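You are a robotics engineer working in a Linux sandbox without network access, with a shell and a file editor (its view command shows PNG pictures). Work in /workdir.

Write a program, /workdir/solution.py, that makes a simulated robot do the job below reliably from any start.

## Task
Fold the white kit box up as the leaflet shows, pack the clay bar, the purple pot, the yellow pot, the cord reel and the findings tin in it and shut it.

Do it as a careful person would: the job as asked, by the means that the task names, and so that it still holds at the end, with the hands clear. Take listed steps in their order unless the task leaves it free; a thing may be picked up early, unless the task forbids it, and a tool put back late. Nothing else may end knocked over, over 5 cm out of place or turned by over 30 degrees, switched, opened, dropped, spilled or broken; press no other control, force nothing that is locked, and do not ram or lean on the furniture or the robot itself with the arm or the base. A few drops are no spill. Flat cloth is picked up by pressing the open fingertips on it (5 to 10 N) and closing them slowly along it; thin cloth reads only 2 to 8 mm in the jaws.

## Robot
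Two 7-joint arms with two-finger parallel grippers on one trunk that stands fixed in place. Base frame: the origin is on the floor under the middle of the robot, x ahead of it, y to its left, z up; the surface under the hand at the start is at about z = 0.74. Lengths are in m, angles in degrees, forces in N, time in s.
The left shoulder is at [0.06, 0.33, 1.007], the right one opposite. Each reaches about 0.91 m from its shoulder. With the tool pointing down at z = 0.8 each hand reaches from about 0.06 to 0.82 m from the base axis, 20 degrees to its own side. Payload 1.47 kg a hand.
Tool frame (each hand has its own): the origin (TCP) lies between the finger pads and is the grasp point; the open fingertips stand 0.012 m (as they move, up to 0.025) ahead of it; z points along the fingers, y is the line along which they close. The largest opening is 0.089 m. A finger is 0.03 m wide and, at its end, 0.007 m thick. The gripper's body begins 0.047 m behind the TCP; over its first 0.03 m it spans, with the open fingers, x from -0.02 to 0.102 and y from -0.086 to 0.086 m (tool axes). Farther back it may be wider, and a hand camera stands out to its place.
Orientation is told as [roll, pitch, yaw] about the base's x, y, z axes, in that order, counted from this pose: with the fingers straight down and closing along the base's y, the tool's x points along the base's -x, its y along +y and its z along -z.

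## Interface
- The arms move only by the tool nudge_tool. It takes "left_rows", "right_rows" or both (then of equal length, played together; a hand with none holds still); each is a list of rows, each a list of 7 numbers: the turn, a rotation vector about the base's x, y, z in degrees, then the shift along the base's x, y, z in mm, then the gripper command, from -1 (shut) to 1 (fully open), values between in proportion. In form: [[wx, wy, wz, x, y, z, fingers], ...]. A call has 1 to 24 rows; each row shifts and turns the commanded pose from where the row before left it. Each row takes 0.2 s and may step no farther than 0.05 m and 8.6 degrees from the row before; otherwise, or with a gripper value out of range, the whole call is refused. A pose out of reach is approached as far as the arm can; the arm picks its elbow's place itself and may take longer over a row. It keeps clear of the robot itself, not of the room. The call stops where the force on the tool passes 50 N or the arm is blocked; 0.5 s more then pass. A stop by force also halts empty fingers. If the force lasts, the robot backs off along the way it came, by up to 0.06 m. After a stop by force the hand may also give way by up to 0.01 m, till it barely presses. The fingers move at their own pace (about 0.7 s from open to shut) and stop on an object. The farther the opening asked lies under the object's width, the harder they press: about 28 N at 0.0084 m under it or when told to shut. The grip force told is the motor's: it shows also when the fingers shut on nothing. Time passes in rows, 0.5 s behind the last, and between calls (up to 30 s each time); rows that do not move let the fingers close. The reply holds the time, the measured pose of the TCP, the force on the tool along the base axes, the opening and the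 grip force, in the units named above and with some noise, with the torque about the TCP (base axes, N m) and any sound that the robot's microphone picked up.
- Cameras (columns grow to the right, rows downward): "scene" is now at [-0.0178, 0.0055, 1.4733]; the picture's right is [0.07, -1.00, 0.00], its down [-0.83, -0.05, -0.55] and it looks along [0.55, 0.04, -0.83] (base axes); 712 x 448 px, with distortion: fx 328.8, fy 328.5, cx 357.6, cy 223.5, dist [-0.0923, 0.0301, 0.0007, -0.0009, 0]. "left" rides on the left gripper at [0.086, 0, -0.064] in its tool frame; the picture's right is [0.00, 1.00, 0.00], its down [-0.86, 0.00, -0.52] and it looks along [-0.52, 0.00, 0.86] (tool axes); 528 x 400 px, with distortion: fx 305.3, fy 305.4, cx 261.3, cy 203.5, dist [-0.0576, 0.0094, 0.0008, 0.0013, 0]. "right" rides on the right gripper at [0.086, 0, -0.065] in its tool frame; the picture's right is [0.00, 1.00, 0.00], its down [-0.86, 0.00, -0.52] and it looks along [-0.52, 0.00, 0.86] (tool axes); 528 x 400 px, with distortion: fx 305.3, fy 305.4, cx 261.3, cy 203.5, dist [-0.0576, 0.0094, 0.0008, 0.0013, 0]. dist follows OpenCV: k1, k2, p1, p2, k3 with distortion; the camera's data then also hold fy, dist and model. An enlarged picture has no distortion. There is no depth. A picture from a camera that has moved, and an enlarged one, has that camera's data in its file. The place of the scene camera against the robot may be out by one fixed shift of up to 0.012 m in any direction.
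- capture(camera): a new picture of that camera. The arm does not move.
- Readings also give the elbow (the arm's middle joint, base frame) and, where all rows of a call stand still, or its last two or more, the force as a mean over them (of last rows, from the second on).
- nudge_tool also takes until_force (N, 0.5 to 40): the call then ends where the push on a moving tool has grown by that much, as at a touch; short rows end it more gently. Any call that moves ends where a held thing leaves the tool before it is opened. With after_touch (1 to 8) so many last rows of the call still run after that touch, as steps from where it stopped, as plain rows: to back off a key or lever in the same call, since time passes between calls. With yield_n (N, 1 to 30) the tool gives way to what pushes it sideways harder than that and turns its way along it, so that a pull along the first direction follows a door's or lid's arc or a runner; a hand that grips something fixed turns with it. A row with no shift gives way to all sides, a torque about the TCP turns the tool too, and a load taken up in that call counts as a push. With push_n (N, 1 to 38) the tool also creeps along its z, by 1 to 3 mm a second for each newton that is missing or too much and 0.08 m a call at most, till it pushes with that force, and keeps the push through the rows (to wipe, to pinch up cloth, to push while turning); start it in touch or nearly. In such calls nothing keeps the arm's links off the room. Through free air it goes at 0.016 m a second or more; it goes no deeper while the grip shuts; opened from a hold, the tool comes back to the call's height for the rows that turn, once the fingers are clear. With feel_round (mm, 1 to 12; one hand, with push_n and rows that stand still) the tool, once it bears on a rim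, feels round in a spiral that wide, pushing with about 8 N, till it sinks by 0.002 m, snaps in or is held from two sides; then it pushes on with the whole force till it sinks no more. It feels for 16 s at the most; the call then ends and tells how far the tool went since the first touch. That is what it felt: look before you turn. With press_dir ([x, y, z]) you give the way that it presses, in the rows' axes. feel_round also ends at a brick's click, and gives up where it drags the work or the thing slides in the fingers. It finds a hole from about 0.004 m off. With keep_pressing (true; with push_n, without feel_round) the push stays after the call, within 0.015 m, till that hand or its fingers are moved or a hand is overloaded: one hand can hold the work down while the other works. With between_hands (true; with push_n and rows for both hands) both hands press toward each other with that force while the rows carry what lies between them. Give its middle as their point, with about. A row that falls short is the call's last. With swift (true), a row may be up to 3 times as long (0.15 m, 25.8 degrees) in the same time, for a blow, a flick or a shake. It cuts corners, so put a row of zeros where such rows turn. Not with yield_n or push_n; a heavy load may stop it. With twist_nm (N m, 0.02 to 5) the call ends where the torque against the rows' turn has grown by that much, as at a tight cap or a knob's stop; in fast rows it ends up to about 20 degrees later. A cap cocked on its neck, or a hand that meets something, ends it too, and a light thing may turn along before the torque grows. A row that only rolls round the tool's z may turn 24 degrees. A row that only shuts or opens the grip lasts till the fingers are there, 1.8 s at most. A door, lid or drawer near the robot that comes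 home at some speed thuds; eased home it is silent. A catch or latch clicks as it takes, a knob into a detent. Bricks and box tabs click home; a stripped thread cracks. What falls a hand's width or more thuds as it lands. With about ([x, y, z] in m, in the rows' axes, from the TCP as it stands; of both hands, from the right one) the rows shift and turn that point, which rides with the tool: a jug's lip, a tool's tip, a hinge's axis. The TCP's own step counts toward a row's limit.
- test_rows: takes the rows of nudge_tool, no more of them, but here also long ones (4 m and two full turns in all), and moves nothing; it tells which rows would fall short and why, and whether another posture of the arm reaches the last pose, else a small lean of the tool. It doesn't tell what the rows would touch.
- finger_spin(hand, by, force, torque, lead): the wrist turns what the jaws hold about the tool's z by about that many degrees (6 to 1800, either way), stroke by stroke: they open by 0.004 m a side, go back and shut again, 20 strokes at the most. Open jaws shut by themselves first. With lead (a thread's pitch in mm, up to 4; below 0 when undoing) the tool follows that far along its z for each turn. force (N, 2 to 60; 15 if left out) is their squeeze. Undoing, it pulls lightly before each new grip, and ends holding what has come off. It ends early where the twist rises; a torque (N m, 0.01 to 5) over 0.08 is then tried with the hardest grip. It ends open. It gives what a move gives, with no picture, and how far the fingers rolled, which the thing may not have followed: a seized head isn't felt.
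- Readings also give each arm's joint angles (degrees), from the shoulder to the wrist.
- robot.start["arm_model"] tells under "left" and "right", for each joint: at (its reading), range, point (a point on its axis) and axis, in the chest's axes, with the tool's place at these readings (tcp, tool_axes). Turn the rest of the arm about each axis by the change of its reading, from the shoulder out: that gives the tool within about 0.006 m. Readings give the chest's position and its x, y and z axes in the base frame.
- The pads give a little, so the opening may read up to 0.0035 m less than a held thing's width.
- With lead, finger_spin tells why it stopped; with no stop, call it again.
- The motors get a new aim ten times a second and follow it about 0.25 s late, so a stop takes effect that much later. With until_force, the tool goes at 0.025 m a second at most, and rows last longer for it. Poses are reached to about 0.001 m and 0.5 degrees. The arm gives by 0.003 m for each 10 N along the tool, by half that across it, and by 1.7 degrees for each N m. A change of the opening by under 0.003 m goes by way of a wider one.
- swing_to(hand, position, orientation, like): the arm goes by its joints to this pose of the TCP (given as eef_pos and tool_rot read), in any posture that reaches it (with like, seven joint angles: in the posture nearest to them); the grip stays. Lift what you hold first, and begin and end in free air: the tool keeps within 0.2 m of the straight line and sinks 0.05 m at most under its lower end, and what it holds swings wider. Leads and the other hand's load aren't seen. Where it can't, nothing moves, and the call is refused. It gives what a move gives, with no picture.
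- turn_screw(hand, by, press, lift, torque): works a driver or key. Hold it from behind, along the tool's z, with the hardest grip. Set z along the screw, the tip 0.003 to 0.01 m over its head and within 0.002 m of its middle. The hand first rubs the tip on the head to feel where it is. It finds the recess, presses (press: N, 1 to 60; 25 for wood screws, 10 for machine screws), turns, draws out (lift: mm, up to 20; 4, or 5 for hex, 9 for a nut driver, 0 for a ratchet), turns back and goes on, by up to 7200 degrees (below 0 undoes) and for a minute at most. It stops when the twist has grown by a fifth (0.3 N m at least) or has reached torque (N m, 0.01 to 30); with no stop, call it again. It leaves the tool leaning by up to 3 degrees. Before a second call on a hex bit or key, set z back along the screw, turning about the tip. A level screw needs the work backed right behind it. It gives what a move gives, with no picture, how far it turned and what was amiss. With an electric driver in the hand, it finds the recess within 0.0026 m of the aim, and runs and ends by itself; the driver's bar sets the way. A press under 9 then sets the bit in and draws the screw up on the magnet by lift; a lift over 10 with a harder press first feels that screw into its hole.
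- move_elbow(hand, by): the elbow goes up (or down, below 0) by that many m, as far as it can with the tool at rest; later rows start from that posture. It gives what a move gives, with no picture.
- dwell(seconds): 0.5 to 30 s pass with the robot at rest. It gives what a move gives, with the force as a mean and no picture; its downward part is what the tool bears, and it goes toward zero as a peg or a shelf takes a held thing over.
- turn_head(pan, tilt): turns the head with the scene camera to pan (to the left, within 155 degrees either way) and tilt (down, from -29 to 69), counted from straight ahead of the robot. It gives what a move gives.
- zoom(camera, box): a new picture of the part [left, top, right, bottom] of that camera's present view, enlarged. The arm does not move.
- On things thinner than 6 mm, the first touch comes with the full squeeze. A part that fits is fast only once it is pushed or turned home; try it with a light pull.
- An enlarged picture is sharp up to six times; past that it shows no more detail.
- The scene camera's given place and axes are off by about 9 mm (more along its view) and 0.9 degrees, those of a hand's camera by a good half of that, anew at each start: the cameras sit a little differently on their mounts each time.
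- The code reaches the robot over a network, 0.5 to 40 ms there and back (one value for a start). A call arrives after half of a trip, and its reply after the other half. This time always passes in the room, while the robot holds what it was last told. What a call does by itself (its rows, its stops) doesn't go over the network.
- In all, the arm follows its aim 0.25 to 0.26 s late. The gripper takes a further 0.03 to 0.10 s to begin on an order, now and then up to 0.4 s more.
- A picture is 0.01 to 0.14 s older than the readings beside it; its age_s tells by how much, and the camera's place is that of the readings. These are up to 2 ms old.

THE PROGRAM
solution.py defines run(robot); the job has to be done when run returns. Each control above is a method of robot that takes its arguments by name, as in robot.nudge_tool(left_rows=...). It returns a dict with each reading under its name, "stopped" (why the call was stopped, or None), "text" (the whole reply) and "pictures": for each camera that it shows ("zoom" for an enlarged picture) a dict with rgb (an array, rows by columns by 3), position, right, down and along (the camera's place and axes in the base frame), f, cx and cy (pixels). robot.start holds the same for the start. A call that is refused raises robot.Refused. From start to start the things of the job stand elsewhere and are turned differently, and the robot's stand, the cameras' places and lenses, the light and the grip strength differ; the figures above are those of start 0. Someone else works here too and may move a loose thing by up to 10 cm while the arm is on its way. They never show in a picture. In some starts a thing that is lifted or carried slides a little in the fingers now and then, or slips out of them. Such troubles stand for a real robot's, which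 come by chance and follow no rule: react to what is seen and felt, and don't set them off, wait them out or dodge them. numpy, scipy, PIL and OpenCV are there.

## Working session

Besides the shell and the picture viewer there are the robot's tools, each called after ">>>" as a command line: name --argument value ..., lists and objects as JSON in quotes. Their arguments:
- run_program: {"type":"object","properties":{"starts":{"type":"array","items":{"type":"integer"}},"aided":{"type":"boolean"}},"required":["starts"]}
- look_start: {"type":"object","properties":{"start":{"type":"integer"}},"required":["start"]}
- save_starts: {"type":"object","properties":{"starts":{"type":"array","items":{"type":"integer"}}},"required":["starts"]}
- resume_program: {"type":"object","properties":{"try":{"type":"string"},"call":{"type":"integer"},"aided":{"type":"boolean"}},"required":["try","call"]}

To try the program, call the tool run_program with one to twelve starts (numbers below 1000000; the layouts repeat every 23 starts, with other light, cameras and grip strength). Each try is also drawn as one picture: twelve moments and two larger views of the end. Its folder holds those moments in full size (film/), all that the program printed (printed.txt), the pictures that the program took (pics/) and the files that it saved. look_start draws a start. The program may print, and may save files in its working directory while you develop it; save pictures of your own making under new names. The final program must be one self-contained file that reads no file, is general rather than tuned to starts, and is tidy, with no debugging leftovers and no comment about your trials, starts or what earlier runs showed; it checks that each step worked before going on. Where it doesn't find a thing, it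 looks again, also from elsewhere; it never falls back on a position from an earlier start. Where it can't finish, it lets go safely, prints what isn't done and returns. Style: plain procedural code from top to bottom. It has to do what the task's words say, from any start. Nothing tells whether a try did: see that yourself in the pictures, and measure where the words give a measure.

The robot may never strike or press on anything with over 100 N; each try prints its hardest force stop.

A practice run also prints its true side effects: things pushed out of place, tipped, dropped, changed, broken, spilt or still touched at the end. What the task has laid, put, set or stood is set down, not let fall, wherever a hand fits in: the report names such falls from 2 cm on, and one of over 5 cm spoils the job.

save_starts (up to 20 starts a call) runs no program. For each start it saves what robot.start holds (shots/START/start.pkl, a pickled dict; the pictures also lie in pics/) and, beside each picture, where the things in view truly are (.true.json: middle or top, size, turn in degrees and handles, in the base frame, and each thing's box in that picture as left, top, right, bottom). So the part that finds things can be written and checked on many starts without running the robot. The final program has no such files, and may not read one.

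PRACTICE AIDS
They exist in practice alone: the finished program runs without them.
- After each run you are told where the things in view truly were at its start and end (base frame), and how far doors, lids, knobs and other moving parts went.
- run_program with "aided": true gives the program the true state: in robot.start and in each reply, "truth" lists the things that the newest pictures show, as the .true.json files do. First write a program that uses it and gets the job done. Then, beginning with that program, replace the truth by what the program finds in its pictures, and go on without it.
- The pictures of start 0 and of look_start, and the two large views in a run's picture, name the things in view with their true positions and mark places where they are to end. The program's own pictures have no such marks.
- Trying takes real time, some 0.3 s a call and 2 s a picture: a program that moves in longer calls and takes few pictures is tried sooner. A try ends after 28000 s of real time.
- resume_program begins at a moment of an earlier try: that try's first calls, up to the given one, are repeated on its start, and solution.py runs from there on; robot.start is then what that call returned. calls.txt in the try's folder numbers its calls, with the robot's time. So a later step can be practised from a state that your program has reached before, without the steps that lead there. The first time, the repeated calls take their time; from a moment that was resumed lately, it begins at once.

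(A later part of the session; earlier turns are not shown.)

View /workdir/ends_108.png

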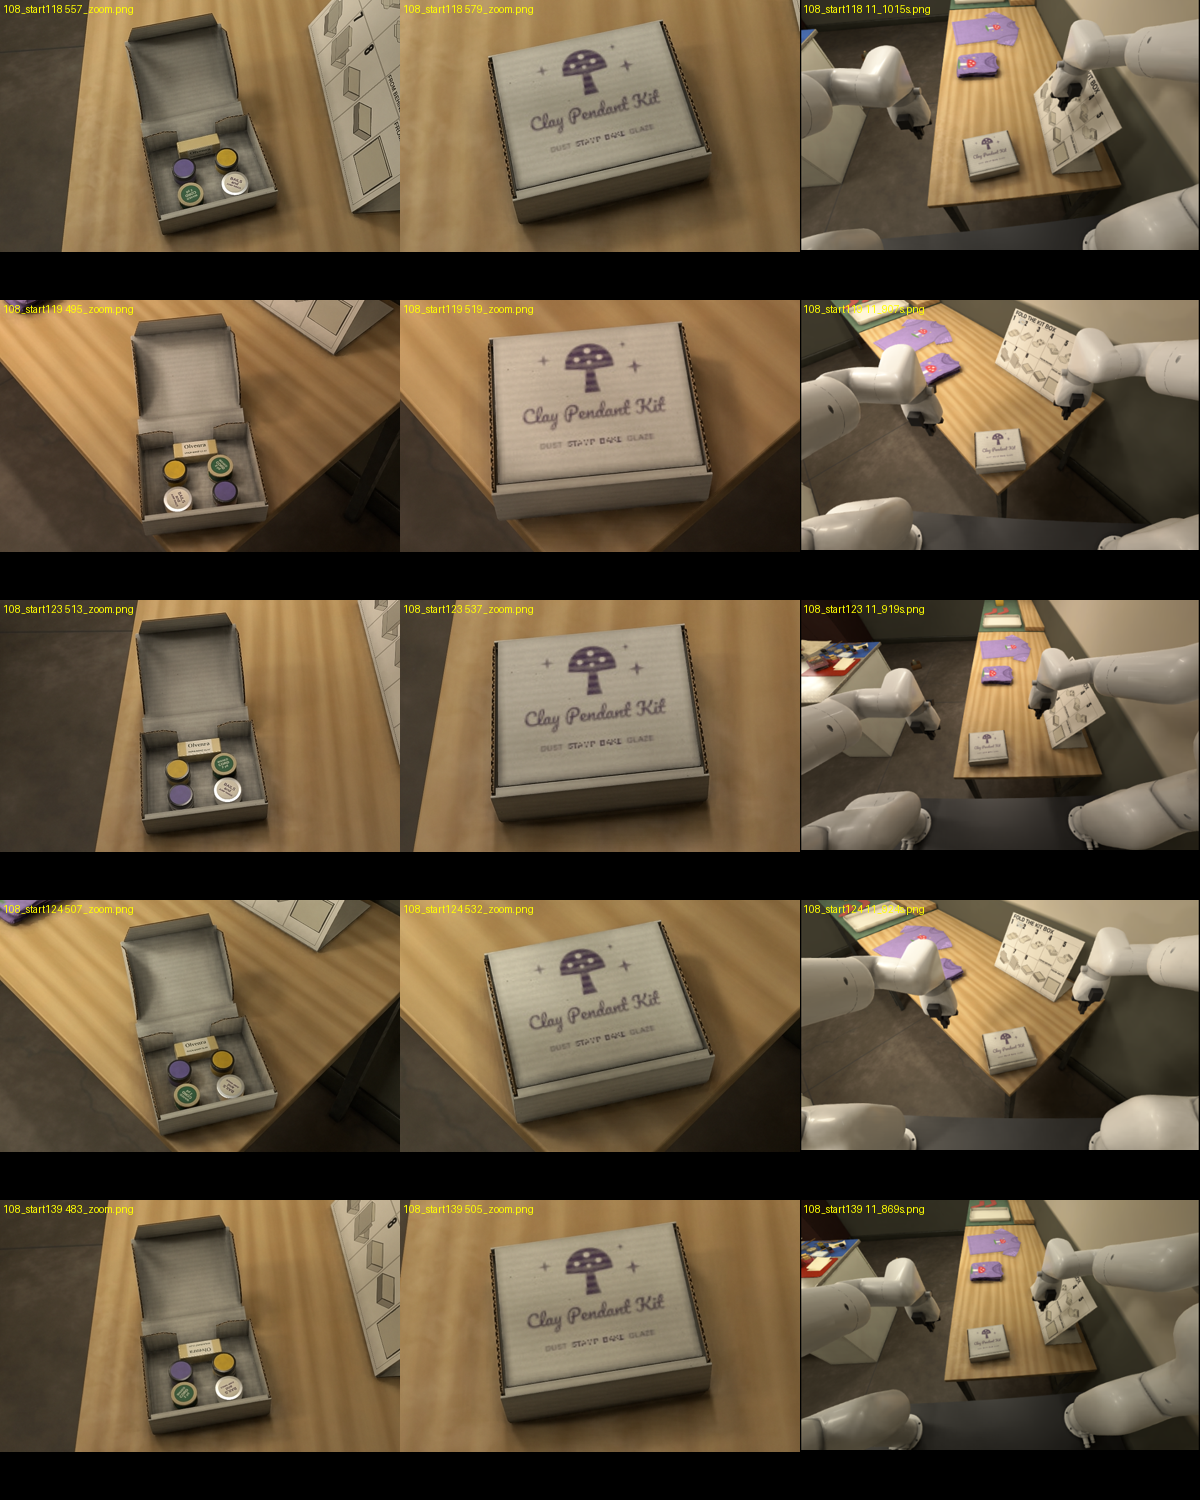

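View /workdir/ends_109.png

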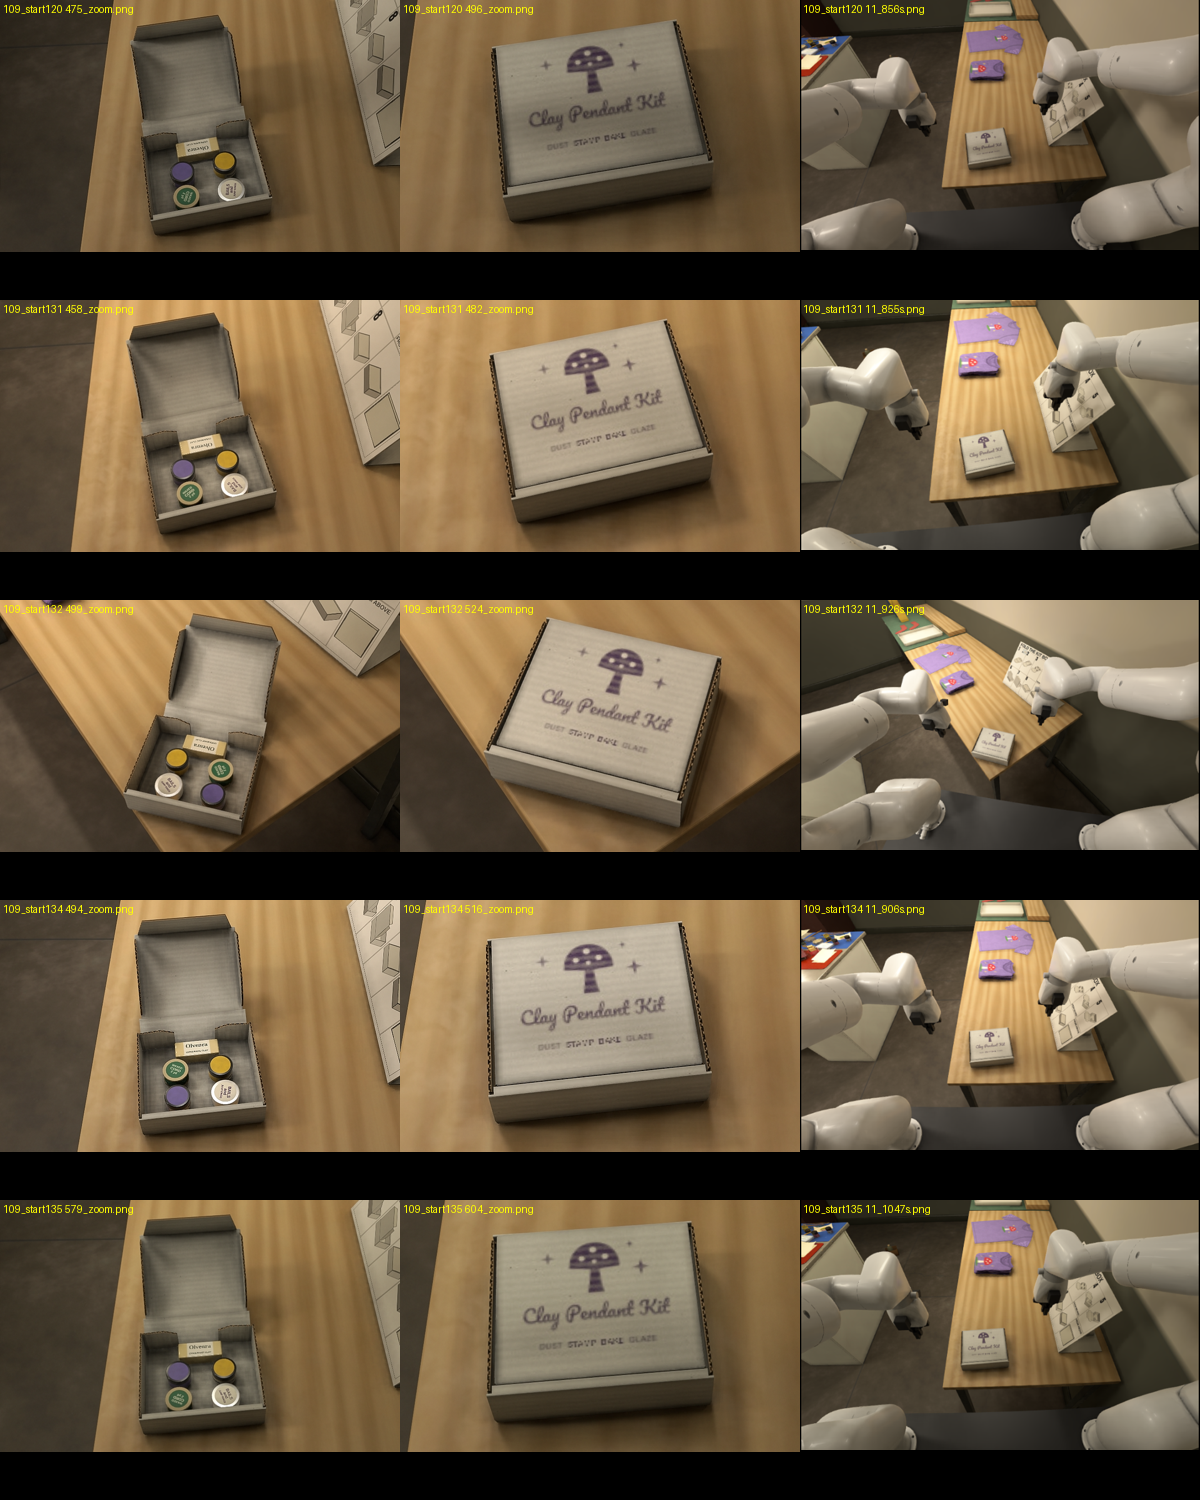

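```bash
cd /workdir && cmp solution.py prog_108.py && echo identical && python3 -m py_compile solution.py && echo compiles && wc -l solution.py && grep -nE "open\(|imwrite|np\.save|pickle|truth|\.save\(" solution.py; ls ends_108.png ends_109.png
```

```text
identical
compiles
1850 solution.py
ends_108.png
ends_109.png
```

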